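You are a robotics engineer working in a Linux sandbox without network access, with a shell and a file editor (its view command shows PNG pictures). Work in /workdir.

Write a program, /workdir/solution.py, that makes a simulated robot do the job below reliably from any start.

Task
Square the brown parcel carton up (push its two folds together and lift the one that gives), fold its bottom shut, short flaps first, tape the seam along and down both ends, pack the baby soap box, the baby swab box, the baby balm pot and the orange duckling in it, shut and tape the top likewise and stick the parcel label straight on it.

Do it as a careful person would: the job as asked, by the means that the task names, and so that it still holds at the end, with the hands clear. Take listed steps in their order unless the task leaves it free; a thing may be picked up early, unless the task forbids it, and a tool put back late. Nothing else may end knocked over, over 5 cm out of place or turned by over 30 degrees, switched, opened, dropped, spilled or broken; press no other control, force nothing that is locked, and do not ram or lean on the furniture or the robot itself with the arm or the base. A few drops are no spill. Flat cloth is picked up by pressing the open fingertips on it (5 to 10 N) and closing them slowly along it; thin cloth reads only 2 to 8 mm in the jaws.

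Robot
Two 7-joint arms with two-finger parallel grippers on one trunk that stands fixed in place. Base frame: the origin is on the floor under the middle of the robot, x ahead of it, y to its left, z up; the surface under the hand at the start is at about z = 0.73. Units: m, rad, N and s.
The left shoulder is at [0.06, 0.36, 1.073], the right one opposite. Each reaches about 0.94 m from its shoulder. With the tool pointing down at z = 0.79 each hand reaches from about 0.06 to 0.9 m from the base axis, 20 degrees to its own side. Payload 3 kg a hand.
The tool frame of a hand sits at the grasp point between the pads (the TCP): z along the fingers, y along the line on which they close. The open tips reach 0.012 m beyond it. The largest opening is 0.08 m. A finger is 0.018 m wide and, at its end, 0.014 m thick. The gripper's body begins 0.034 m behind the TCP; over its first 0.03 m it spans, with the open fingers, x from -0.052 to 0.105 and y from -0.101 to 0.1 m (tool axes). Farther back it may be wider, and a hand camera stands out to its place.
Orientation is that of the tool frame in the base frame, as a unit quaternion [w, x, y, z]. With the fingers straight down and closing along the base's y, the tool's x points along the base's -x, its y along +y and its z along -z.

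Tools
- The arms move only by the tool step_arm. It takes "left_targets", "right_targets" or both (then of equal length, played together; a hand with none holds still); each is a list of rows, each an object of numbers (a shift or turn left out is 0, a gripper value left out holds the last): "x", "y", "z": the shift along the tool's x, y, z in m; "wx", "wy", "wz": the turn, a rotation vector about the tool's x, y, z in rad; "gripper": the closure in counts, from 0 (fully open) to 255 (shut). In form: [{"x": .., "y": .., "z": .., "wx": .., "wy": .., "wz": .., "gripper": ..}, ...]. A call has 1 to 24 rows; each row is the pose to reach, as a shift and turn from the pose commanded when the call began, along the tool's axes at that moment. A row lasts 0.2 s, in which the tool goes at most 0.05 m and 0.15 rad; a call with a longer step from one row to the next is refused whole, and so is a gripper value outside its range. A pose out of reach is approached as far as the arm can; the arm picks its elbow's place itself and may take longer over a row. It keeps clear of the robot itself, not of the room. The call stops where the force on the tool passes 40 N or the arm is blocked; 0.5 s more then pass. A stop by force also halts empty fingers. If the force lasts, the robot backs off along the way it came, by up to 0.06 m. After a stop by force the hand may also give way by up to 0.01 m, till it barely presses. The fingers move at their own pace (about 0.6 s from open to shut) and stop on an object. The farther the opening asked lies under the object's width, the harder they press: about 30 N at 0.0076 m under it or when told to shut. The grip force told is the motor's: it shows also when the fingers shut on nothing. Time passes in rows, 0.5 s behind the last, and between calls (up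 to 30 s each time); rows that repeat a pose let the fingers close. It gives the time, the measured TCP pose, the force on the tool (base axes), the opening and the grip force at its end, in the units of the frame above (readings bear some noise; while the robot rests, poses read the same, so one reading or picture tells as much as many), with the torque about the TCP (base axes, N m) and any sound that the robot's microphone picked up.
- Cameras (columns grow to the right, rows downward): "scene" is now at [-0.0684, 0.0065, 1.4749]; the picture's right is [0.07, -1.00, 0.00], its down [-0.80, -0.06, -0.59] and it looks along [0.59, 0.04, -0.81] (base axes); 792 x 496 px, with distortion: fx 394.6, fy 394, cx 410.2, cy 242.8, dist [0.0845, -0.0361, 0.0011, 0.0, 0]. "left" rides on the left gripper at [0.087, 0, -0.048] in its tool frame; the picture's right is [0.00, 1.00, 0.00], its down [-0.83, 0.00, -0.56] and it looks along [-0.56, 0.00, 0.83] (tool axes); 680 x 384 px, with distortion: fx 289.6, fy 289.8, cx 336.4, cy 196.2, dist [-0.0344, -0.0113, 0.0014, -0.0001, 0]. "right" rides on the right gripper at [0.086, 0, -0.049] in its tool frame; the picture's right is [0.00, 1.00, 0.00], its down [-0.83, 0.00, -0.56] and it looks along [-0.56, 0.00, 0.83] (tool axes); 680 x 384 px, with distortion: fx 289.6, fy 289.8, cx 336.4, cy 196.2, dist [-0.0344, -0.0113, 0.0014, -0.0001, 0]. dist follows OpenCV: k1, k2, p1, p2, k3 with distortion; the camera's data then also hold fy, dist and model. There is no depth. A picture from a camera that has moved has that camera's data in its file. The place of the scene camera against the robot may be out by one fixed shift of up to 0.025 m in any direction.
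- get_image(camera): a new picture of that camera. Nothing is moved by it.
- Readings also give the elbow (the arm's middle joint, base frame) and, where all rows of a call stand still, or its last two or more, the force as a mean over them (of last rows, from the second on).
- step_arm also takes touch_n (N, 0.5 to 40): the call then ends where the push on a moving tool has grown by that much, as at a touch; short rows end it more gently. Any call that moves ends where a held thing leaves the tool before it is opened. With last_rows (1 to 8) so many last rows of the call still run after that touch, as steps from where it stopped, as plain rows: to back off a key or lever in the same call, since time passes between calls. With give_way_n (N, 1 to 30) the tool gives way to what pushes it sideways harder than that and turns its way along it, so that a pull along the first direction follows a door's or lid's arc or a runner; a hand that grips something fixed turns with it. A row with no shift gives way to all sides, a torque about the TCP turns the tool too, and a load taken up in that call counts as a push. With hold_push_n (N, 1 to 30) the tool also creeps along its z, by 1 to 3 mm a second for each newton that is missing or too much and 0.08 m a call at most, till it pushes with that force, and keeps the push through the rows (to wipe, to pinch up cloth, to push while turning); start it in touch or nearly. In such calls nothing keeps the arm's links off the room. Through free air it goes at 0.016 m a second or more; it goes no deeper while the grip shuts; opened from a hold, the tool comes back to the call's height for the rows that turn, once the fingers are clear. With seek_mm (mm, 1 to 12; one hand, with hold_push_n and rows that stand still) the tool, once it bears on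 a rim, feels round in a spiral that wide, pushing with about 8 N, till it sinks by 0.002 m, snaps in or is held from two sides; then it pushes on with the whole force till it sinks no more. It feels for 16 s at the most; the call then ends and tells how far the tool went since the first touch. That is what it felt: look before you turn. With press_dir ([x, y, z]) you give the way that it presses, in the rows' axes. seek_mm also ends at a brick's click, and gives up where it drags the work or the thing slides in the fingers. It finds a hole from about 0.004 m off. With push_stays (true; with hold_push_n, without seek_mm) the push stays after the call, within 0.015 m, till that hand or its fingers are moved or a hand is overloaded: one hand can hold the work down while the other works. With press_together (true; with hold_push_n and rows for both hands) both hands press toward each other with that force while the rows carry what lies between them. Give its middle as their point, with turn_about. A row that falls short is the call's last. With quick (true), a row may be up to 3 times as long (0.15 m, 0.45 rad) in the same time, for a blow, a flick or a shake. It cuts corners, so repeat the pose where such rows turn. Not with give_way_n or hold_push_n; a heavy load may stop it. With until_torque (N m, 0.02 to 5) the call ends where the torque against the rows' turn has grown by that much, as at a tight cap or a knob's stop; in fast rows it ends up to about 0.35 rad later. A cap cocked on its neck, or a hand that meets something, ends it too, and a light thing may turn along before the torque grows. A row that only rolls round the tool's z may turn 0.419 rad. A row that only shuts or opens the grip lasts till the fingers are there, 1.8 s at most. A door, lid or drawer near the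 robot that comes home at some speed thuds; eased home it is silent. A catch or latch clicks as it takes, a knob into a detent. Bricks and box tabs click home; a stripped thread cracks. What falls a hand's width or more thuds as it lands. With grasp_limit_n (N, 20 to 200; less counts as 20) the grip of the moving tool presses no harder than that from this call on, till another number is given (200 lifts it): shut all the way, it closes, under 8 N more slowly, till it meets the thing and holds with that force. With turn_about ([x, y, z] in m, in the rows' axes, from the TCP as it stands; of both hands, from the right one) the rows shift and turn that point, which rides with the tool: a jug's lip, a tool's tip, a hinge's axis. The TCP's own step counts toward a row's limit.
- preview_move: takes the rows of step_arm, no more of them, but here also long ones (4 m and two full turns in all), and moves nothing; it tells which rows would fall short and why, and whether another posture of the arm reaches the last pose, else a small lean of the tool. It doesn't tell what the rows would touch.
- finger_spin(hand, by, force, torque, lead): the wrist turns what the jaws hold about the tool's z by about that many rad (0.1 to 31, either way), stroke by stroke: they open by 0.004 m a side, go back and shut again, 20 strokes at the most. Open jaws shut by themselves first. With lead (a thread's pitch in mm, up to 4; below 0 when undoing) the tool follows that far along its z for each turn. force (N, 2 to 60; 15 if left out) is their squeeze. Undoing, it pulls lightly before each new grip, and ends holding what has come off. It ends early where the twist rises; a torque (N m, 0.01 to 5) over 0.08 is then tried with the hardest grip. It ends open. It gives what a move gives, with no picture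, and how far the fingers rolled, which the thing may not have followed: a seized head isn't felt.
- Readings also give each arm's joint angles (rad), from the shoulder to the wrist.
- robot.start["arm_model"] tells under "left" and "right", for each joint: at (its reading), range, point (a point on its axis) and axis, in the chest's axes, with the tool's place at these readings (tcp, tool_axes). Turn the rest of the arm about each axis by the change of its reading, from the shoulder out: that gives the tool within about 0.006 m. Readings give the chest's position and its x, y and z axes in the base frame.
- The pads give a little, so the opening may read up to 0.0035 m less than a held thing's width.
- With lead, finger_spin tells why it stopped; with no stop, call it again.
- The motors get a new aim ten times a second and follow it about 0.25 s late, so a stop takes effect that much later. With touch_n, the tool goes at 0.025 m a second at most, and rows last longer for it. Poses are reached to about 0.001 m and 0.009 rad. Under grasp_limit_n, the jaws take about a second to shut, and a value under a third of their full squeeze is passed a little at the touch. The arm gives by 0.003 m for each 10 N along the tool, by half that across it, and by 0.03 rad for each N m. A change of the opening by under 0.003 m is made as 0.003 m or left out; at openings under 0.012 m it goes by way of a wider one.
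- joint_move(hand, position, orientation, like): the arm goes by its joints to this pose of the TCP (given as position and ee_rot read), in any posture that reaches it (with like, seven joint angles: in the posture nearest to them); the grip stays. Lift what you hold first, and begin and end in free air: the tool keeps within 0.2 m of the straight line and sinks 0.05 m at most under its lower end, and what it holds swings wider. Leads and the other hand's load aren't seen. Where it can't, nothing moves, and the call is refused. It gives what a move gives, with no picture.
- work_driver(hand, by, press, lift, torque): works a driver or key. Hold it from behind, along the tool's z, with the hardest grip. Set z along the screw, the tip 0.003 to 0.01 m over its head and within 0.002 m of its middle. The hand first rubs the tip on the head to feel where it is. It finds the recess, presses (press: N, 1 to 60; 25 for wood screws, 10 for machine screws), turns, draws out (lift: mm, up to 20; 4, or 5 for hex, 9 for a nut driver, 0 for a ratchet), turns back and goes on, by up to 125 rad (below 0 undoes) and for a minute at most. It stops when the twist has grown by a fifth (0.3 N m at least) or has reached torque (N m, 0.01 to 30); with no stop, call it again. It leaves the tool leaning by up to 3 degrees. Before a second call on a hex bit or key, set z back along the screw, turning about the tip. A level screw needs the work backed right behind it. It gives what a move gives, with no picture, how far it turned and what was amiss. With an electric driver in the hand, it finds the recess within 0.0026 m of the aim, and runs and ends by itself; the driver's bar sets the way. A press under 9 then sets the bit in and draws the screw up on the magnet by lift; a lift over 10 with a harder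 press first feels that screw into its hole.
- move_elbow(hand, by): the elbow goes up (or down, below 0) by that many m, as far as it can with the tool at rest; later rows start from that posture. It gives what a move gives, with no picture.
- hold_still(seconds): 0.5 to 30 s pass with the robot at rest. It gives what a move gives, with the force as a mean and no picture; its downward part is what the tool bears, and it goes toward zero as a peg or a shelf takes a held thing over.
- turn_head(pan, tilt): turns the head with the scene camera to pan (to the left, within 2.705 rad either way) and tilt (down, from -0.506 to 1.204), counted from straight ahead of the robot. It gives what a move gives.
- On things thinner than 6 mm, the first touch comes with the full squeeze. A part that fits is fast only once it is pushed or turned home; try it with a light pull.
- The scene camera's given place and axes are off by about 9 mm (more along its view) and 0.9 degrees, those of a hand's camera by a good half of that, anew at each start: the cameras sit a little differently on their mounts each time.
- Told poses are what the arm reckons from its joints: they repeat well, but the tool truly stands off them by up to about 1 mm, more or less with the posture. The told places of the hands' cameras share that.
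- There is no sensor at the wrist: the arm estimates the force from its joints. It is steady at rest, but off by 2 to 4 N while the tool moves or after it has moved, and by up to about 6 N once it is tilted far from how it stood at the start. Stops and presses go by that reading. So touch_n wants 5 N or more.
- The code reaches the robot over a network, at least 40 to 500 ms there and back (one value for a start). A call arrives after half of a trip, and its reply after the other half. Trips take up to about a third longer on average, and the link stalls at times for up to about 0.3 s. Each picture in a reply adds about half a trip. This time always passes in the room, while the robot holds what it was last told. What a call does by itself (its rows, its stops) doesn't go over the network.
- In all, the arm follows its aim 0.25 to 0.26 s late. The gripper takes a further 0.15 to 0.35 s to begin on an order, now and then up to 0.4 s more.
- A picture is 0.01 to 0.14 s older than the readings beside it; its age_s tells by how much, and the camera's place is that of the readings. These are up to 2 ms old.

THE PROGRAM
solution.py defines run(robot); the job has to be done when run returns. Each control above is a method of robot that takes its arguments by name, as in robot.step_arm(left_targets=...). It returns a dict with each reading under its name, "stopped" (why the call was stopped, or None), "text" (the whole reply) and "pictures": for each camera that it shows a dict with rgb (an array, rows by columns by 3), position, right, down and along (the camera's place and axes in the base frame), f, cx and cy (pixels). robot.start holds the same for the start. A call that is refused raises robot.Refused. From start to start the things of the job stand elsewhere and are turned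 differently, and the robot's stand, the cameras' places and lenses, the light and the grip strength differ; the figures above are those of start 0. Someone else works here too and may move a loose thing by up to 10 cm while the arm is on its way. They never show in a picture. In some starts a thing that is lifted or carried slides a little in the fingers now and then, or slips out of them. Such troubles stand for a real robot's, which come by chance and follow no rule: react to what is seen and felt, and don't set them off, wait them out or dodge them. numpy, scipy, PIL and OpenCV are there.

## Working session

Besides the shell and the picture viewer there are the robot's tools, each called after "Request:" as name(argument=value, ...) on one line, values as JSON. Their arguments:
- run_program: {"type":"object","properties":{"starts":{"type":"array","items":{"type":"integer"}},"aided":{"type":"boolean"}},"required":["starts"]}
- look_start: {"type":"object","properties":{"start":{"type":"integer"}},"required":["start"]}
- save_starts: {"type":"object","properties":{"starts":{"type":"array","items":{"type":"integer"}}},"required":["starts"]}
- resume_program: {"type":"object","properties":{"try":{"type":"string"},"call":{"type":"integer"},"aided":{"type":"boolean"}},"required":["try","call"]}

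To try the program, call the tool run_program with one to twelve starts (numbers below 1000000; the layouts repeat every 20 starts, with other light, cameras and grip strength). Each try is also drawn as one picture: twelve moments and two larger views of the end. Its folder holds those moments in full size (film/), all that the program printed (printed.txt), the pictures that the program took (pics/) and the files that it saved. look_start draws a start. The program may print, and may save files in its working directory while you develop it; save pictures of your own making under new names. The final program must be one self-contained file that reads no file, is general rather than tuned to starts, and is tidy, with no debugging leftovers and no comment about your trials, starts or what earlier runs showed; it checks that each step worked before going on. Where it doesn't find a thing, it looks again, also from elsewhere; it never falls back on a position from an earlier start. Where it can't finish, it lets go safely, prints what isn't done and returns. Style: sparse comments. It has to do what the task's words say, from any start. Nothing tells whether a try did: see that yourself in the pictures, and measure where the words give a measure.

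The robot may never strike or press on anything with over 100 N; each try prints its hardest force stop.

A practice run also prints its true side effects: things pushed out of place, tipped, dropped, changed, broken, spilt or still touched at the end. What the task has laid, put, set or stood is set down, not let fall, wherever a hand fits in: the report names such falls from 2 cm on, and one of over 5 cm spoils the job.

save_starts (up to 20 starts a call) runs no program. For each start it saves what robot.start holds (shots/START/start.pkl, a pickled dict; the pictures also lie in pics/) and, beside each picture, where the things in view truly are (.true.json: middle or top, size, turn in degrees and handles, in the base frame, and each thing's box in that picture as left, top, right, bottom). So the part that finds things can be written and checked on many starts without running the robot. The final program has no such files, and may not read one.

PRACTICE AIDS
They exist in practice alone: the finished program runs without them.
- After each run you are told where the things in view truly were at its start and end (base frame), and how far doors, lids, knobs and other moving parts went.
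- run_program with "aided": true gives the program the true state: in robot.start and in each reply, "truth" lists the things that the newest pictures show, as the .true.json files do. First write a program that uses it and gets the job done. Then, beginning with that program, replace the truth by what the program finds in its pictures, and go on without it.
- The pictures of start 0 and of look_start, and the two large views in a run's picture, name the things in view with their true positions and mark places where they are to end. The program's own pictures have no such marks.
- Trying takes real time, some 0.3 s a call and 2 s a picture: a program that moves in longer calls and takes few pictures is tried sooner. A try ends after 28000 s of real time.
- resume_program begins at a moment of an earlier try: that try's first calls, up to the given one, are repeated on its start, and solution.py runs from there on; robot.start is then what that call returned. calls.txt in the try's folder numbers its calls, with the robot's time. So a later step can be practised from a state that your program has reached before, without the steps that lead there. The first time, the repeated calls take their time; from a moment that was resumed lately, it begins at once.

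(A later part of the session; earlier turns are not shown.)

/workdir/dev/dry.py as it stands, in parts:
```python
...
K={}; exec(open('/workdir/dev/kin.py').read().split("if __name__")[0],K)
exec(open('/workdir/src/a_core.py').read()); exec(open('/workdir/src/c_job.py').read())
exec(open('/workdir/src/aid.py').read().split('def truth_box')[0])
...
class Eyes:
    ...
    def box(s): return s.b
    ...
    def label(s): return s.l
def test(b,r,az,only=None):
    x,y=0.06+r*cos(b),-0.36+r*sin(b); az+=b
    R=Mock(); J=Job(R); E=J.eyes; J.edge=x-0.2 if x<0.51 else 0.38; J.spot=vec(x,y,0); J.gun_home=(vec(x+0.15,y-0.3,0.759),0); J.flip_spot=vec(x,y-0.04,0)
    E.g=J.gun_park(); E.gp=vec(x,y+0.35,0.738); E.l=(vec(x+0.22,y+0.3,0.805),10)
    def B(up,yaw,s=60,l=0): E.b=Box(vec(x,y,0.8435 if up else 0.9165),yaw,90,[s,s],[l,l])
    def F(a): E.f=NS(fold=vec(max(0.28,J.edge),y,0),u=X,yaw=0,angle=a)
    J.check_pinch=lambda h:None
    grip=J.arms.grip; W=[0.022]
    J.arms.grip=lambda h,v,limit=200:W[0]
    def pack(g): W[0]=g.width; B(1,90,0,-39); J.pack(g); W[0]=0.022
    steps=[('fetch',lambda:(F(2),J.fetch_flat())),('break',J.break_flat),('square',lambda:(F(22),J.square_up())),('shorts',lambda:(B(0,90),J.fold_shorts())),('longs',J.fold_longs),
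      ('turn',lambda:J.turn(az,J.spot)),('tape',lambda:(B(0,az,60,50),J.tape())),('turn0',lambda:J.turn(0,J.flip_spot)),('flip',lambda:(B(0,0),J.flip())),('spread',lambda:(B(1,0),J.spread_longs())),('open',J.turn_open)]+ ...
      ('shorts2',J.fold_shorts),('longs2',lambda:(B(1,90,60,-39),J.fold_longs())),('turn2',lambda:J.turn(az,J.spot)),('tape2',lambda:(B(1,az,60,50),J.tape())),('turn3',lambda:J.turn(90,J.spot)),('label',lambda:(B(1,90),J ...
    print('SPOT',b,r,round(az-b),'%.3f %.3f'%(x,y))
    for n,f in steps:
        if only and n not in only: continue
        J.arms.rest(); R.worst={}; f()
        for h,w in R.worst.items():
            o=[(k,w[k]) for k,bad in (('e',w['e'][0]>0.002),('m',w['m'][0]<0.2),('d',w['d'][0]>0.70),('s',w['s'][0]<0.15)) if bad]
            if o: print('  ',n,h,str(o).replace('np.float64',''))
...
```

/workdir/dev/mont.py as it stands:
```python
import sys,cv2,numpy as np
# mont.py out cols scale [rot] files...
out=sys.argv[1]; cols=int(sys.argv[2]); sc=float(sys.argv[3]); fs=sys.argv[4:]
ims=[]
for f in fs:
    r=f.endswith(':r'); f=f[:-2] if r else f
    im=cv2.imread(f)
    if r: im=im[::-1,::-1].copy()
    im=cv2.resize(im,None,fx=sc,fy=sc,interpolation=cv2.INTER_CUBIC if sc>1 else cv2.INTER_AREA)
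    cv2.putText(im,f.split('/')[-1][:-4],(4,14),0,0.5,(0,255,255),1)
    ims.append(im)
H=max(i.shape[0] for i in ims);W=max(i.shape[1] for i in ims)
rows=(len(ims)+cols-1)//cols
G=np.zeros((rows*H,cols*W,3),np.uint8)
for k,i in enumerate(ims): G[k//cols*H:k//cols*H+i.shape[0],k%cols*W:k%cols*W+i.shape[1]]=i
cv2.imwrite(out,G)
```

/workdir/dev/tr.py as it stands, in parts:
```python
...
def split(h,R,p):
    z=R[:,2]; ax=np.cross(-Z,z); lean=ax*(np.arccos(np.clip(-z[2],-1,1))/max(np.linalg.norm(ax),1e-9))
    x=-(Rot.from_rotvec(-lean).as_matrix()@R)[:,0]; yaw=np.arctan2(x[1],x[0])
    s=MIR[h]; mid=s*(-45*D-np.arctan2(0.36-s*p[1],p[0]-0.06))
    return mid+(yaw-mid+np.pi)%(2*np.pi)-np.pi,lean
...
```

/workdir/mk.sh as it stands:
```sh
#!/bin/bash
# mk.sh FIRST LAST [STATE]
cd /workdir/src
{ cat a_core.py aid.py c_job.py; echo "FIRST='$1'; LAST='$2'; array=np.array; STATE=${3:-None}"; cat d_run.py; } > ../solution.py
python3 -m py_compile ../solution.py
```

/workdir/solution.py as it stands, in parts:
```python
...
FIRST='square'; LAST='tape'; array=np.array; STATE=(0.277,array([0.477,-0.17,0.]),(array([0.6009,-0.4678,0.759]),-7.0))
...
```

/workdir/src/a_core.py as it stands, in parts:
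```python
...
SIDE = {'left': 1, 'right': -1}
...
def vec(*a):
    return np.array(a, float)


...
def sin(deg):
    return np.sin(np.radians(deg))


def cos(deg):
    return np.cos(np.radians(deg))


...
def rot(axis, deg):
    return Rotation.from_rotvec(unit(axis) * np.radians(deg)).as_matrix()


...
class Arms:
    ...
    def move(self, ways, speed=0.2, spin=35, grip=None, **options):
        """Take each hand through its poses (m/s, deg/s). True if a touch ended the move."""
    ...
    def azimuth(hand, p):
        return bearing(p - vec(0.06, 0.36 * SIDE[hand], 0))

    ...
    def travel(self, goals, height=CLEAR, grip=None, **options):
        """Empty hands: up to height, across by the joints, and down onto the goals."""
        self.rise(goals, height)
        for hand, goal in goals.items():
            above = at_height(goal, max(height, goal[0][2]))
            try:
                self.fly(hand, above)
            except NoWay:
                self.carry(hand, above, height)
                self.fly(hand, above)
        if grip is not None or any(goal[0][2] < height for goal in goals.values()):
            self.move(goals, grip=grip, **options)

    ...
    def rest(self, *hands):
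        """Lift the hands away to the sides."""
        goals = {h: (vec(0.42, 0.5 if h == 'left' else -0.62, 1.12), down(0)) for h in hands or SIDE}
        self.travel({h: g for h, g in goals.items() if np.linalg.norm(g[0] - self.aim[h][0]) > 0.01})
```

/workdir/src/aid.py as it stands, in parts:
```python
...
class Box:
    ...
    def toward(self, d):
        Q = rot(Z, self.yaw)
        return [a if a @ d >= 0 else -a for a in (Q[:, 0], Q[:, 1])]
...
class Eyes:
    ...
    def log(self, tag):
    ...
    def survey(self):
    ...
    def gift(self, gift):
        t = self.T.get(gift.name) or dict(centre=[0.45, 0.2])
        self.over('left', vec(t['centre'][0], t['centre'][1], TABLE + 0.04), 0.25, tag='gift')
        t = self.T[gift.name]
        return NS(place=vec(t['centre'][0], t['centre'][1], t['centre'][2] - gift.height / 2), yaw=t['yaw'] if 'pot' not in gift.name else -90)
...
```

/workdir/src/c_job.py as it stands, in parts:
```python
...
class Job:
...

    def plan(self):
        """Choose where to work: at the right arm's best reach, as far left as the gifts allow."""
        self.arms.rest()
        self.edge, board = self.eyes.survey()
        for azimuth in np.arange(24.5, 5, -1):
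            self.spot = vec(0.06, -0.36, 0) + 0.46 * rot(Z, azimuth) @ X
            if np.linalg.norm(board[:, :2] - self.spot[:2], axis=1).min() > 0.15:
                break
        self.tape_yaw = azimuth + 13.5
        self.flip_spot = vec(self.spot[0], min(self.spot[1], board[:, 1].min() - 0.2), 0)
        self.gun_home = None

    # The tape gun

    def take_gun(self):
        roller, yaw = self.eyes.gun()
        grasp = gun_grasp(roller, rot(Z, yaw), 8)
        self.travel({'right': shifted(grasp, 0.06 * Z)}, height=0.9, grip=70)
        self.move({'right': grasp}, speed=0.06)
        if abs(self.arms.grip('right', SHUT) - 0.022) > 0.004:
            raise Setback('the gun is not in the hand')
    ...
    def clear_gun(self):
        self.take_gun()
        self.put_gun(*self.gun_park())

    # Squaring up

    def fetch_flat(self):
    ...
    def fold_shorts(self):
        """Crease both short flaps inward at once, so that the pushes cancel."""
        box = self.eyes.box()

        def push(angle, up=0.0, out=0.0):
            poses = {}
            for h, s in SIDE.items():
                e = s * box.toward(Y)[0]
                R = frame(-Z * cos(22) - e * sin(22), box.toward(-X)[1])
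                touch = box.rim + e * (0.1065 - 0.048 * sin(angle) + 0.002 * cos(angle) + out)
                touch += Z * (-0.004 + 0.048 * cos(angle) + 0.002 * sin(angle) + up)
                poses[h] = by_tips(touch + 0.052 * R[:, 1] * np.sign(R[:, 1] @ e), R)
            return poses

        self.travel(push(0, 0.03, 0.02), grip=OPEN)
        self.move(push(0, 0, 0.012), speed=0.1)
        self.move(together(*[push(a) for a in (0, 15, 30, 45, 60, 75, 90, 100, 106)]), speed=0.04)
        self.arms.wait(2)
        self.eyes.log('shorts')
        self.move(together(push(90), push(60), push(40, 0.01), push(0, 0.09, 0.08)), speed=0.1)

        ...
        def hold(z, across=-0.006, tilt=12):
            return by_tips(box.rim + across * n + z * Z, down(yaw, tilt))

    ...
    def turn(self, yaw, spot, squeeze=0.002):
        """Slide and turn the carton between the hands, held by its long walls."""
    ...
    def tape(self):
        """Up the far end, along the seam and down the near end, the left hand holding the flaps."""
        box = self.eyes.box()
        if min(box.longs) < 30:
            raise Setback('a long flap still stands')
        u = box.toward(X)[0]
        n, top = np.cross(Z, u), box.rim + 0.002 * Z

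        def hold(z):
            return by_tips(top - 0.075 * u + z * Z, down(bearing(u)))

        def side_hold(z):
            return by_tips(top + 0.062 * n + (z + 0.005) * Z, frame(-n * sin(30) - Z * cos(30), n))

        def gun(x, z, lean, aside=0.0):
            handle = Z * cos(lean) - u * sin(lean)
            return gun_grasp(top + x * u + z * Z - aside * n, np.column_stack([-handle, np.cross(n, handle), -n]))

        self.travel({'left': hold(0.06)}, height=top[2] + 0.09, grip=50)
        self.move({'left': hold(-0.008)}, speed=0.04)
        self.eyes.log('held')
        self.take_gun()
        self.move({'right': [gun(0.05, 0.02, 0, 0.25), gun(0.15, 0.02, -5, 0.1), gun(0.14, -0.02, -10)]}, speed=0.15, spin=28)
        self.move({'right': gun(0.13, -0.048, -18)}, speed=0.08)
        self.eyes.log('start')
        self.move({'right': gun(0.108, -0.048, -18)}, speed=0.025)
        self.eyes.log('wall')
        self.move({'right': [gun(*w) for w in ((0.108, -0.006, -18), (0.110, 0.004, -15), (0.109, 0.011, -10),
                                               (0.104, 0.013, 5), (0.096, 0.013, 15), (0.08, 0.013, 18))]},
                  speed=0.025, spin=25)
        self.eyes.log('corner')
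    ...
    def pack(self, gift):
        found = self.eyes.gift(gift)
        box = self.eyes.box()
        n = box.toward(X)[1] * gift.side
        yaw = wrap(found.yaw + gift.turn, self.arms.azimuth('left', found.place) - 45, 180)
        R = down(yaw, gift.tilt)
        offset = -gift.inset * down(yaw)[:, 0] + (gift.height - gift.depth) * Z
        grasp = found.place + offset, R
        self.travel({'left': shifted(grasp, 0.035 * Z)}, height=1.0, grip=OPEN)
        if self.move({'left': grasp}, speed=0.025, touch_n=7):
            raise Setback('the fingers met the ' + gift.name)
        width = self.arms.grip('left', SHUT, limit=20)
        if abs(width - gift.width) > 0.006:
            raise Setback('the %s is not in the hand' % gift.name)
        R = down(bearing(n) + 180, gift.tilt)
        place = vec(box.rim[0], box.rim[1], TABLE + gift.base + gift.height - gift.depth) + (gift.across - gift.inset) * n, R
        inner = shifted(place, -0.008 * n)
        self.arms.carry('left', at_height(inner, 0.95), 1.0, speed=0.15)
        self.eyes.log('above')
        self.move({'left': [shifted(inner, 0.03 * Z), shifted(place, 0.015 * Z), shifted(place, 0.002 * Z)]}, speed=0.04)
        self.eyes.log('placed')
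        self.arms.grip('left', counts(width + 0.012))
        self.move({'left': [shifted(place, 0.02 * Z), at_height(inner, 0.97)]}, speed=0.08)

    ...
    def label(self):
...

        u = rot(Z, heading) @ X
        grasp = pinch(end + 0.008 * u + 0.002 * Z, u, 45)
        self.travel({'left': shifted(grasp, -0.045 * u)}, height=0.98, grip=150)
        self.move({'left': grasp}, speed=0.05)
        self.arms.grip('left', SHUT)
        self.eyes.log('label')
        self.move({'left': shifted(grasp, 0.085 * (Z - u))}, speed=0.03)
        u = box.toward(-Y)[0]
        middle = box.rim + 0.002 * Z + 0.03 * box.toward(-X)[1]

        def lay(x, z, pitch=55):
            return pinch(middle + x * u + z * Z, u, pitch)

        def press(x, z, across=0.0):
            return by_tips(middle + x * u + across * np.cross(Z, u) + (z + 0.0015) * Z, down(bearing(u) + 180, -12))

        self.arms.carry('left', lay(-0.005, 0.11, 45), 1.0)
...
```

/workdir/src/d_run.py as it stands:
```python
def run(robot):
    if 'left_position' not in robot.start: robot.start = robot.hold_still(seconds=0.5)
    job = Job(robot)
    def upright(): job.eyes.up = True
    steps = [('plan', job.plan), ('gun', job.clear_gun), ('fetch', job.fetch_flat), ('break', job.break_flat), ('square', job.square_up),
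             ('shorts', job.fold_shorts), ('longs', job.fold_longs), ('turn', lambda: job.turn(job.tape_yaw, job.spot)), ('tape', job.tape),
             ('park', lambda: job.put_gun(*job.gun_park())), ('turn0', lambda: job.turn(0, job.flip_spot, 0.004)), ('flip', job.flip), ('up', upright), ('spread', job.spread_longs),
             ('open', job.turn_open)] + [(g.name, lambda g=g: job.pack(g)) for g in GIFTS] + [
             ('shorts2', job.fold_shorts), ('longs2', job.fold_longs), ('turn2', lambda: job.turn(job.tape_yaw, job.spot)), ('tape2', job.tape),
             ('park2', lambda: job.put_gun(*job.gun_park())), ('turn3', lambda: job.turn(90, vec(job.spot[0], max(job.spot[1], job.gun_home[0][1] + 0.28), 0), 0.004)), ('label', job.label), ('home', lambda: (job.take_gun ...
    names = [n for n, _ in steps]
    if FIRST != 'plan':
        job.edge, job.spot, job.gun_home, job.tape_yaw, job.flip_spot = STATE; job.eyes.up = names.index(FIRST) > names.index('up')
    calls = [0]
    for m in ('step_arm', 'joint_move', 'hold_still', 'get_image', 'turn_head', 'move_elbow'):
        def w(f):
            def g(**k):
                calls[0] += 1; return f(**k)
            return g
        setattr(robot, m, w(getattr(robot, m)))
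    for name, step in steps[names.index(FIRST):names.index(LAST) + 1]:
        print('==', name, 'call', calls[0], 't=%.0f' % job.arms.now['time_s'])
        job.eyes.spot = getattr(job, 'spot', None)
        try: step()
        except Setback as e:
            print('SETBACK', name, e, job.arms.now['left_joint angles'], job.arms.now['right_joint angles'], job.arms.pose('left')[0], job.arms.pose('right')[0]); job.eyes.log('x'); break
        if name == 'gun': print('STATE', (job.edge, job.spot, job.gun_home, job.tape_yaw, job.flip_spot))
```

```bash
cd /workdir; python3 - <<'E'
s=open('src/c_job.py').read()
a=s.index("    def plan(self)"); b=s.index("    # The tape gun")
s=s[:a]+'''    def plan(self):
        """Choose where to work: in reach of both arms, clear of the table's edge and the gifts."""
        self.arms.rest()
        self.edge, board = self.eyes.survey()

        def first_clear(places):
            return next((p for p in places if np.linalg.norm(board[:, :2] - p[:2], axis=1).min() > 0.15), places[-1])

        self.spot = first_clear([vec(max(0.46, self.edge + 0.115), y, 0) for y in np.arange(-0.16, -0.32, -0.005)])
        self.tape_spot = first_clear([vec(0.06, -0.36, 0) + 0.447 * rot(Z, a) @ X for a in range(25, 5, -1)])
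        self.tape_yaw = self.arms.azimuth('right', self.tape_spot) + 9
        self.flip_spot = vec(max(0.48, self.edge + 0.12), min(-0.16, board[:, 1].min() - 0.2), 0)
        self.gun_home = None

'''+s[b:]
s=s.replace("""        u = box.toward(-Y)[0]
        middle = box.rim + 0.002 * Z + 0.03 * box.toward(-X)[1]""","""        u = box.toward(X)[0]
        middle = box.rim + 0.002 * Z + 0.03 * box.toward(Y)[1]""")
open('src/c_job.py','w').write(s)
s=open('src/d_run.py').read()
s=s.replace("job.turn(job.tape_yaw, job.spot)","job.turn(job.tape_yaw, job.tape_spot)").replace("job.turn(90, vec(job.spot[0], max(job.spot[1], job.gun_home[0][1] + 0.28), 0), 0.004)","job.turn(0, vec(job.flip_spot[0], max(job.spot[1], job.gun_home[0][1] + 0.25), 0), 0.004)")
s=s.replace("job.edge, job.spot, job.gun_home, job.tape_yaw, job.flip_spot = STATE","job.__dict__.update(STATE)").replace("(job.edge, job.spot, job.gun_home, job.tape_yaw, job.flip_spot))","{k: getattr(job, k) for k in 'edge spot gun_home tape_yaw tape_spot flip_spot'.split()})")
open('src/d_run.py','w').write(s)
s=open('dev/dry.py').read()
s=s.replace("def test(b,r,az,only=None):\n    x,y=0.06+r*cos(b),-0.36+r*sin(b); az+=b\n","def test(x,y,b,r,az,only=None):\n    ts=vec(0.06+r*cos(b),-0.36+r*sin(b),0); az+=b\n").replace("J.turn(az,J.spot)","J.turn(az,ts)")
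s=s.replace("E.b=Box(vec(x,y,0.8435 if up else 0.9165),","E.b=Box((ts if yaw==az else vec(x,y,0))+Z*(0.8435 if up else 0.9165),").replace("J.turn(90,J.spot)","J.turn(0,J.spot)").replace("(B(1,90),J.label())","(B(1,0),J.label())")
open('dev/dry.py','w').write(s)
E
echo 'dict(edge=0.277,spot=array([0.477,-0.17,0.]),gun_home=(array([0.6009,-0.4678,0.759]),-7.0),tape_yaw=34,tape_spot=array([0.465,-0.171,0]),flip_spot=array([0.48,-0.16,0.]))' > st19
python3 dev/dry.py "[(0.46,-0.16,25,0.447,9),(0.46,-0.245,17,0.447,9),(0.51,-0.2,19,0.447,9)]"; ./mk.sh shorts tape "$(cat st19)"; tail -5 runs/064_start19/calls.txt
```

```text
SPOT 25 0.447 9 0.460 -0.160
   fetch right [('s', ((0.12),))]
   break left [('m', ((0.18), [0.8, -0.1, 0.3, 2.9, -0.1, 0.4, 1.2]))]
   square right [('e', ((0.06), [0.47, -0.31, 0.81])), ('m', ((0.0), [0.1, -0.1, -0.3, 2.6, 0.9, 1.0, -3.6]))]
   tape left [('s', ((0.0),))]
   tape right [('m', ((0.16), [-0.5, -0.3, -0.1, 2.9, 0.7, 1.8, -0.6])), ('s', ((0.06),))]
   longs2 left [('m', ((0.16), [0.5, -0.4, 0.1, 2.9, 2.0, 1.1, -0.1]))]
   turn2 left [('s', ((0.07),))]
   tape2 left [('s', ((0.0),))]
   tape2 right [('m', ((0.16), [-0.4, -0.1, -0.1, 2.9, 0.7, 1.7, -0.7])), ('s', ((0.06),))]
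   turn3 left [('s', ((0.04),))]
SPOT 17 0.447 9 0.460 -0.245
   fetch right [('s', ((0.12),))]
   square right [('e', ((0.054), [0.47, -0.39, 0.85])), ('m', ((0.0), [-0.2, -0.0, -0.2, 2.5, 0.8, 1.2, -3.6]))]
   tape left [('s', ((0.09),))]
   tape right [('m', ((0.16), [-0.6, -0.3, -0.2, 2.9, 0.7, 1.8, -0.6]))]
   baby soap box left [('d', ((0.702), [0.44, -0.24, 1.0]))]
   tape2 left [('s', ((0.0),))]
   tape2 right [('m', ((0.16), [-0.5, -0.2, -0.2, 2.9, 0.7, 1.7, -0.7]))]
SPOT 19 0.447 9 0.510 -0.200
   square right [('e', ((0.024), [0.57, -0.35, 0.92])), ('m', ((0.0), [-0.5, 0.2, 0.4, 2.2, 0.8, 1.1, -3.6]))]
   tape left [('s', ((0.06),))]
   tape right [('m', ((0.16), [-0.5, -0.3, -0.1, 2.9, 0.7, 1.8, -0.6]))]
   baby soap box left [('d', ((0.702), [0.49, -0.2, 1.0]))]
   turn2 left [('s', ((0.14),))]
   tape2 left [('s', ((0.0),))]
   tape2 right [('m', ((0.16), [-0.5, -0.2, -0.2, 2.9, 0.7, 1.7, -0.7]))]
   turn3 left [('s', ((0.13),))]
69 164.0 s step_arm
70 165.4 s step_arm
71 169.8 s joint_move
72 170.8 s step_arm
73 174.5 s step_arm
```

Request:
resume_program(try="064_start19", call=70, aided=true)

```text
start 19: the program ran to its end; ended at 290 s after 60 calls; force stops 0; side effects: none; picture: runs/065_start19/film.png
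truly, at the start (base frame, m): brown parcel carton middle [0.496, -0.112, 0.732], turned 0.0 degrees; baby soap box middle [0.394, 0.339, 0.754], turned 5.0 degrees; brown parcel carton inside top [0.496, -0.162, 0.808], turned 0.0 degrees; baby swab box middle [0.516, 0.272, 0.759], turned 15.0 degrees; baby balm pot middle [0.411, 0.252, 0.758], turned -79.0 degrees; orange duckling middle [0.5, 0.359, 0.761], turned -149.0 degrees; parcel label middle [0.673, 0.147, 0.805], turned -67.0 degrees; brown parcel carton left bottom flap middle [0.466, -0.202, 0.738], turned to 0.0 degrees (shut 90.0, open 0.0); brown parcel carton left wall middle [0.465, -0.112, 0.738], turned to 2.0 degrees (shut 90.0, open 0.0); brown parcel carton front bottom flap middle [0.496, -0.206, 0.732], turned to 0.0 degrees (shut 90.0, open 0.0); brown parcel carton back bottom flap middle [0.646, -0.206, 0.741], turned to 0.0 degrees (shut 90.0, open 0.0); brown parcel carton back wall middle [0.645, -0.112, 0.741], turned to 178.0 degrees (shut 90.0, open 0.0); brown parcel carton left top flap middle [0.465, -0.022, 0.738], turned to 0.0 degrees (shut 90.0, open 0.0); gift board middle [0.457, 0.307, 0.734], turned -79.0 degrees; brown parcel carton front top flap middle [0.495, -0.018, 0.732], turned to 0.0 degrees (shut 90.0, open 0.0); blue tape gun middle [0.467, -0.401, 0.759], turned -7.0 degrees
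truly, at the end (base frame, m): brown parcel carton middle [0.409, -0.116, 0.861], turned -146.0 degrees; baby soap box middle [0.394, 0.339, 0.754], turned 5.0 degrees; brown parcel carton inside top [0.452, -0.18, 0.911], turned -146.0 degrees; baby swab box middle [0.516, 0.272, 0.759], turned 15.0 degrees; baby balm pot middle [0.411, 0.252, 0.758], turned -79.0 degrees; orange duckling middle [0.5, 0.359, 0.761], turned -149.0 degrees; parcel label middle [0.673, 0.147, 0.805], turned -67.0 degrees; brown parcel carton back bottom flap middle [0.478, -0.223, 0.944], turned to 44.8 degrees (shut 90.0, open 0.0); brown parcel carton front bottom flap middle [0.426, -0.141, 0.941], turned to 52.1 degrees (shut 90.0, open 0.0); brown parcel carton left bottom flap middle [0.508, -0.142, 0.915], turned to 87.9 degrees (shut 90.0, open 0.0); brown parcel carton right bottom flap middle [0.394, -0.22, 0.915], turned to 87.4 degrees (shut 90.0, open 0.0); brown parcel carton back wall middle [0.493, -0.245, 0.861], turned to 91.1 degrees (shut 90.0, open 0.0); brown parcel carton left wall middle [0.54, -0.121, 0.861], turned to 88.9 degrees (shut 90.0, open 0.0); brown parcel carton right wall middle [0.363, -0.241, 0.861], turned to 88.9 degrees (shut 90.0, open 0.0); brown parcel carton front top flap middle [0.409, -0.117, 0.768], turned to 0.2 degrees (shut 90.0, open 0.0); brown parcel carton left top flap middle [0.541, -0.121, 0.772], turned to -1.3 degrees (shut 90.0, open 0.0)
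truly, parts that move: brown parcel carton left bottom flap turns from 90 (shut) to 0 (open) degrees: 0 at the start, 0 to 112.6 on the way, 87.9 at the end; brown parcel carton left wall turns from 90 (shut) to 0 (open) degrees: 2 at the start, 2 to 135 on the way, 88.9 at the end; brown parcel carton front bottom flap turns from 90 (shut) to 0 (open) degrees: 0 at the start, 0 to 90.3 on the way, 52.1 at the end; brown parcel carton back bottom flap turns from 90 (shut) to 0 (open) degrees: 0 at the start, -16 to 90.3 on the way, 44.8 at the end; brown parcel carton back wall turns from 90 (shut) to 0 (open) degrees: 178 at the start, 45 to 178 on the way, 91.1 at the end; brown parcel carton left top flap turns from 90 (shut) to 0 (open) degrees: 0 at the start, -1.7 to 0 on the way, -1.3 at the end; brown parcel carton front top flap turns from 90 (shut) to 0 (open) degrees: 0 at the start, 0 to 2.2 on the way, 0.2 at the end; brown parcel carton back top flap turns from 90 (shut) to 0 (open) degrees: 0.5 at the start, -0.7 to 2 on the way, 1.2 at the end
== shorts call 0 t=165
  box [ 0.48   -0.1697  0.9165] -90.0 90 wall 88.7 [0.0, -0.1] [0.0, -1.8] {}
  shorts  baw=91 lbof=113 lw=89 rbof=113 rw=89 (-90.0, 90) [0.481, -0.169, 0.911] L [0.4, -1.1, 0.3] 0.08 R [1.7, -1.7, 8.6] 0.08  
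== longs call 13 t=193
  box [ 0.48   -0.1699  0.9165] -90.0 90 wall 89.3 [63.4, 63.6] [0.0, -1.8] {}
  rolled l[1.3,0.6,-0.8,2.3,2.1,1.7,1.8] baw=91 fbof=70 lbof=89 lw=89 rbof=88 rw=89 (-90.0, 90) [0.48, -0.17, 0.911] L [1.2, 1.2, -1.7] 0.0032 R [0.3, -2.0, 0.6] 0.0797  
  pushed  babof=90 baw=91 fbof=90 lbof=90 lw=89 rbof=90 rw=89 (-89.0, 90) [0.481, -0.169, 0.911] L [1.5, -0.6, 3.1] 0.0 R [0.3, -1.1, 16.0] 0.08  
== turn call 38 t=245
  box [ 0.488  -0.1706  0.9165] -91.0 90 wall 88.8 [88.0, 87.6] [52.2, 45.0] {}
  turned  babof=45 baw=91 fbof=52 lbof=88 lw=89 rbof=87 rw=89 (-146.0, 90) [0.452, -0.18, 0.911] L [-1.5, 1.0, -2.6] 0.0794 R [4.9, -6.0, 2.9] 0.0797  
== tape call 51 t=274
  box [ 0.4508 -0.1808  0.9165] -146.0 90 wall 88.9 [87.9, 87.4] [52.1, 44.8] {}
SETBACK tape left hand out of reach, approached as far as the arm can: row 17 (row 17: the arm would meet the other arm; short by 0.02 m and 0.017 rad) [-0.194, -0.286, 0.948, 2.335, 0.325, 0.958, 0.974] [0.106, -0.065, 0.347, 1.998, -0.084, 1.557, -0.332] [0.4007 0.0103 1.0432] [ 0.4827 -0.1725  1.1091]
  x  babof=45 baw=91 fbof=52 lbof=88 lw=89 rbof=87 rw=89 (-146.0, 90) [0.452, -0.18, 0.911] L [-2.4, 16.4, -3.8] 0.0794 R [3.9, -19.9, 1.7] 0.0797
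```

```bash
cd /workdir; python3 - <<'E'
s=open('src/a_core.py').read()
s=s.replace("""        for hand, goal in goals.items():
            above =""","""        for hand in sorted(goals, key=lambda h: SIDE[h] * self.aim[h][0][1] - 0.17 * (h == 'right')):
            goal = goals[hand]
            above =""")
open('src/a_core.py','w').write(s)
s=open('src/c_job.py').read()
s=s.replace("""        self.travel({'left': hold(0.06)}, height=top[2] + 0.09, grip=50)
        self.move({'left': hold(-0.008)}, speed=0.04)
        self.eyes.log('held')
        self.take_gun()
""","""        self.take_gun()
        self.travel({'left': hold(0.06)}, height=top[2] + 0.09, grip=50)
        self.move({'left': hold(-0.008)}, speed=0.04)
        self.eyes.log('held')
""")
s=s.replace("""        found = self.eyes.gift(gift)
        box = self.eyes.box()
""","""        box = self.eyes.box()
        self.arms.rest('right')
        found = self.eyes.gift(gift)
""").replace("""        box = self.eyes.box()
        end, heading = self.eyes.label()
""","""        box = self.eyes.box()
        self.arms.rest('right')
        end, heading = self.eyes.label()
""")
open('src/c_job.py','w').write(s)
E
./mk.sh tape flip "$(cat st19)"; tail -12 runs/065_start19/calls.txt | tr '\n' ';'; ls runs/065_start19/pics; python3 dev/mont.py /tmp/a.png 2 1 $(ls runs/065_start19/pics/*right.png | tail -4)
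```

```text
118 265.4 s step_arm;119 266.8 s step_arm;120 271.6 s step_arm;121 273.8 s step_arm;122 275.2 s step_arm;123 278.4 s joint_move;124 279.8 s step_arm;125 283.3 s joint_move;126 284.3 s step_arm;127 284.6 s get_image;128 285.0 s get_image;129 289.8 s step_arm;103_right.json
103_right.png
104_scene.json
104_scene.png
119_right.json
119_right.png
120_scene.json
120_scene.png
147_right.json
147_right.png
148_scene.json
148_scene.png
162_right.json
162_right.png
163_scene.json
163_scene.png
```

View /tmp/a.png

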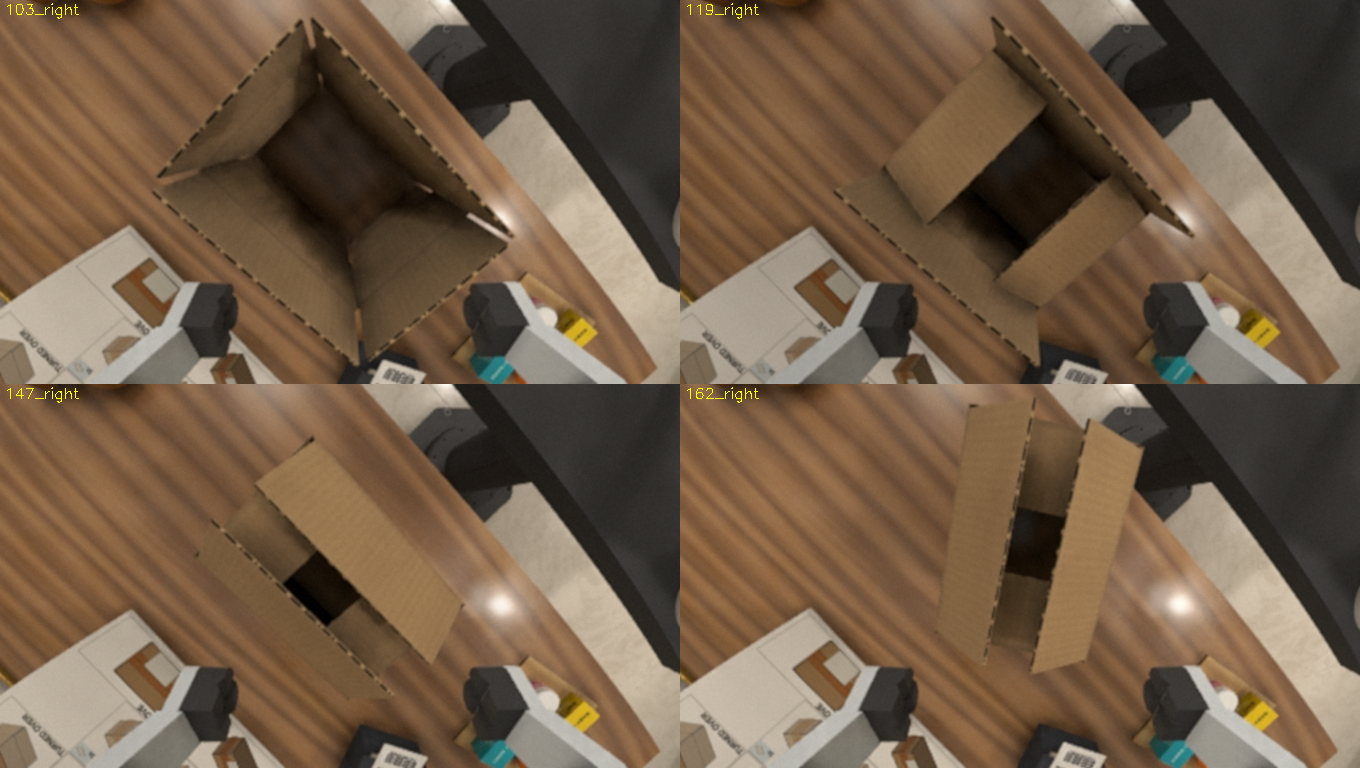

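Request:
resume_program(try="065_start19", call=122, aided=true)

```text
start 19: the program ran to its end; ended at 307 s after 17 calls; force stops 0; side effects: pc carton back bottom is still touched; pc carton front bottom is still touched; pc gun is still touched; picture: runs/066_start19/film.png
truly, at the start (base frame, m): brown parcel carton middle [0.496, -0.112, 0.732], turned 0.0 degrees; baby soap box middle [0.394, 0.339, 0.754], turned 5.0 degrees; brown parcel carton inside top [0.496, -0.162, 0.808], turned 0.0 degrees; baby swab box middle [0.516, 0.272, 0.759], turned 15.0 degrees; baby balm pot middle [0.411, 0.252, 0.758], turned -79.0 degrees; orange duckling middle [0.5, 0.359, 0.761], turned -149.0 degrees; parcel label middle [0.673, 0.147, 0.805], turned -67.0 degrees; brown parcel carton left bottom flap middle [0.466, -0.202, 0.738], turned to 0.0 degrees (shut 90.0, open 0.0); brown parcel carton left wall middle [0.465, -0.112, 0.738], turned to 2.0 degrees (shut 90.0, open 0.0); brown parcel carton front bottom flap middle [0.496, -0.206, 0.732], turned to 0.0 degrees (shut 90.0, open 0.0); brown parcel carton back bottom flap middle [0.646, -0.206, 0.741], turned to 0.0 degrees (shut 90.0, open 0.0); brown parcel carton back wall middle [0.645, -0.112, 0.741], turned to 178.0 degrees (shut 90.0, open 0.0); brown parcel carton left top flap middle [0.465, -0.022, 0.738], turned to 0.0 degrees (shut 90.0, open 0.0); gift board middle [0.457, 0.307, 0.734], turned -79.0 degrees; brown parcel carton front top flap middle [0.495, -0.018, 0.732], turned to 0.0 degrees (shut 90.0, open 0.0); blue tape gun middle [0.467, -0.401, 0.759], turned -7.0 degrees
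truly, at the end (base frame, m): brown parcel carton middle [0.351, -0.142, 0.861], turned -116.0 degrees; baby soap box middle [0.394, 0.339, 0.754], turned 5.0 degrees; brown parcel carton inside top [0.42, -0.176, 0.911], turned -116.0 degrees; baby swab box middle [0.516, 0.272, 0.759], turned 15.0 degrees; baby balm pot middle [0.411, 0.252, 0.758], turned -79.0 degrees; orange duckling middle [0.5, 0.359, 0.761], turned -149.0 degrees; parcel label middle [0.673, 0.147, 0.805], turned -67.0 degrees; brown parcel carton right bottom flap middle [0.389, -0.238, 0.913], turned to 90.0 degrees (shut 90.0, open 0.0); blue tape gun middle [0.667, -0.251, 1.05], turned -18.0 degrees; brown parcel carton right wall middle [0.373, -0.272, 0.861], turned to 89.9 degrees (shut 90.0, open 0.0); brown parcel carton back bottom flap middle [0.454, -0.193, 0.917], turned to 90.2 degrees (shut 90.0, open 0.0); brown parcel carton front bottom flap middle [0.385, -0.159, 0.917], turned to 90.3 degrees (shut 90.0, open 0.0); brown parcel carton back wall middle [0.489, -0.21, 0.861], turned to 90.1 degrees (shut 90.0, open 0.0); brown parcel carton left bottom flap middle [0.45, -0.114, 0.913], turned to 90.0 degrees (shut 90.0, open 0.0); brown parcel carton right top flap middle [0.373, -0.271, 0.772], turned to 0.9 degrees (shut 90.0, open 0.0); brown parcel carton left wall middle [0.467, -0.08, 0.861], turned to 89.9 degrees (shut 90.0, open 0.0)
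truly, parts that move: brown parcel carton left bottom flap turns from 90 (shut) to 0 (open) degrees: 0 at the start, 0 to 112.6 on the way, 90 at the end; brown parcel carton left wall turns from 90 (shut) to 0 (open) degrees: 2 at the start, 2 to 89.9 on the way, 89.9 at the end; brown parcel carton front bottom flap turns from 90 (shut) to 0 (open) degrees: 0 at the start, 0 to 90.3 on the way, 90.3 at the end; brown parcel carton back bottom flap turns from 90 (shut) to 0 (open) degrees: 0 at the start, -1.8 to 90.3 on the way, 90.2 at the end; brown parcel carton back wall turns from 90 (shut) to 0 (open) degrees: 178 at the start, 90.1 to 178 on the way, 90.1 at the end; brown parcel carton left top flap turns from 90 (shut) to 0 (open) degrees: 0 at the start, -1.4 to 0 on the way, -1.3 at the end; brown parcel carton front top flap turns from 90 (shut) to 0 (open) degrees: 0 at the start, 0 to 1.6 on the way, 0.2 at the end; brown parcel carton right bottom flap turns from 90 (shut) to 0 (open) degrees: -0.1 at the start, -0.1 to 113 on the way, 90 at the end
== tape call 0 t=272
  box [ 0.4188 -0.1755  0.9165] -116.0 90 wall 89.6 [87.3, 86.8] [51.5, 44.7] {}
  gun [0.466, -0.62, 0.759] 0.0 0
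  held l[1.6,0.7,-0.6,1.6,0.4,1.0,1.9] babof=90 baw=90 fbof=90 lbof=90 lw=90 rbof=90 rw=90 (-116.0, 90) [0.419, -0.176, 0.911] L [0.9, -0.3, 12.3] 0.0634 R [3.3, -1.8, -2.5] 0.0221  
SETBACK tape right hand out of reach, approached as far as the arm can: row 17 (row 17: the arm is stretched; short by 0.011 m and 0.035 rad) [1.583, 0.663, -0.621, 1.62, 0.443, 0.998, 1.937] [-0.278, 1.155, 0.894, 0.532, 0.005, 2.45, 0.922] [ 0.3872 -0.2436  0.9305] [ 0.6467 -0.262   1.0877]
  x l[1.6,0.7,-0.6,1.6,0.4,1.0,1.9] babof=90 baw=90 fbof=90 lbof=90 lw=90 rbof=90 rw=90 (-116.0, 90) [0.42, -0.176, 0.911] L [-0.3, -1.7, 13.6] 0.0634 R [-1.0, -1.6, -0.6] 0.0221
```

```bash
cd /workdir; sed -n '68,135p' runs/066_start19/calls.txt | tr '\n' ';'; echo; sed -n '68,130p' runs/065_start19/calls.txt | tr '\n' ';'
```

```text
68 162.2 s step_arm;69 164.0 s step_arm;70 165.4 s step_arm;71 166.4 s step_arm;72 169.8 s joint_move;73 172.8 s joint_move;74 174.2 s step_arm;75 174.4 s get_image;76 174.9 s get_image;77 178.0 s joint_move;78 179.7 s joint_move;79 181.1 s step_arm;80 182.3 s step_arm;81 186.5 s step_arm;82 189.3 s hold_still;83 192.7 s step_arm;84 193.6 s step_arm;85 196.5 s joint_move;86 197.5 s step_arm;87 199.3 s joint_move;88 200.3 s step_arm;89 200.6 s get_image;90 201.0 s get_image;91 205.2 s joint_move;92 207.1 s joint_move;93 208.5 s step_arm;94 210.7 s step_arm;95 212.5 s step_arm;96 213.9 s step_arm;97 215.5 s step_arm;98 219.9 s step_arm;99 221.9 s step_arm;100 224.3 s step_arm;101 226.7 s step_arm;102 228.1 s step_arm;103 229.7 s step_arm;104 231.5 s step_arm;105 235.1 s step_arm;106 240.7 s step_arm;107 242.9 s step_arm;108 244.9 s step_arm;109 249.5 s joint_move;110 250.7 s step_arm;111 252.7 s joint_move;112 253.7 s step_arm;113 254.0 s get_image;114 254.4 s get_image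;115 254.9 s joint_move;116 259.3 s joint_move;117 260.6 s step_arm;118 262.0 s step_arm;119 263.4 s step_arm;120 268.3 s step_arm;121 270.5 s step_arm;122 271.9 s step_arm;123 273.5 s step_arm;124 277.0 s joint_move;125 278.0 s step_arm;126 278.3 s get_image;127 278.7 s get_image;128 281.0 s joint_move;129 282.0 s step_arm;130 282.3 s get_image;131 284.4 s joint_move;132 285.8 s step_arm;133 287.6 s step_arm;134 289.4 s step_arm;135 291.5 s step_arm;
68 162.2 s step_arm;69 164.0 s step_arm;70 165.4 s step_arm;71 166.4 s step_arm;72 169.8 s joint_move;73 172.8 s joint_move;74 174.2 s step_arm;75 174.4 s get_image;76 174.9 s get_image;77 178.0 s joint_move;78 179.7 s joint_move;79 181.1 s step_arm;80 182.3 s step_arm;81 186.5 s step_arm;82 189.3 s hold_still;83 192.7 s step_arm;84 193.6 s step_arm;85 196.5 s joint_move;86 197.5 s step_arm;87 199.3 s joint_move;88 200.3 s step_arm;89 200.6 s get_image;90 201.0 s get_image;91 205.2 s joint_move;92 207.1 s joint_move;93 208.5 s step_arm;94 210.7 s step_arm;95 212.5 s step_arm;96 213.9 s step_arm;97 215.5 s step_arm;98 219.9 s step_arm;99 221.9 s step_arm;100 224.3 s step_arm;101 226.7 s step_arm;102 228.1 s step_arm;103 229.7 s step_arm;104 231.5 s step_arm;105 235.1 s step_arm;106 240.7 s step_arm;107 242.9 s step_arm;108 244.9 s step_arm;109 249.5 s joint_move;110 250.7 s step_arm;111 252.9 s joint_move;112 253.9 s step_arm;113 254.2 s get_image;114 254.6 s get_image;115 258.5 s joint_move;116 262.8 s joint_move;117 264.0 s step_arm;118 265.4 s step_arm;119 266.8 s step_arm;120 271.6 s step_arm;121 273.8 s step_arm;122 275.2 s step_arm;123 278.4 s joint_move;124 279.8 s step_arm;125 283.3 s joint_move;126 284.3 s step_arm;127 284.6 s get_image;128 285.0 s get_image;129 289.8 s step_arm;
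```

View /workdir/runs/066_start19/film.png

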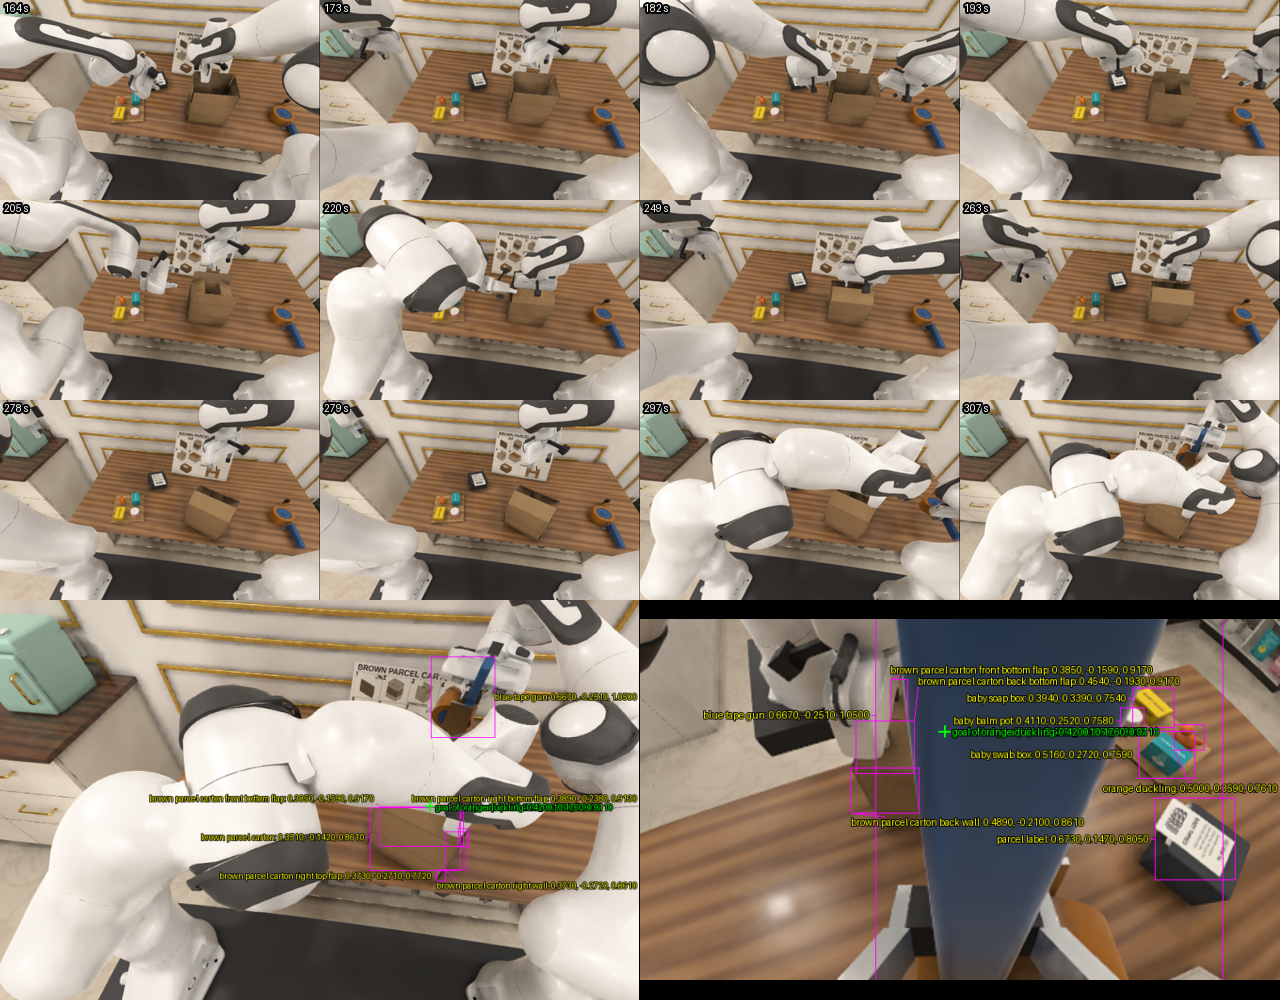

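```bash
cd /workdir; python3 - <<'E'
s=open('src/a_core.py').read()
s=s.replace("""            except NoWay:
                self.carry""","""            except NoWay:
                print('   (no way)', hand, above[0])
                self.carry""")
open('src/a_core.py','w').write(s)
s=open('src/d_run.py').read()
s=s.replace("    calls = [0]","    calls = [int(FIRST != 'plan')]")
open('src/d_run.py','w').write(s)
E
./mk.sh plan end
```

```text
(no output)
```

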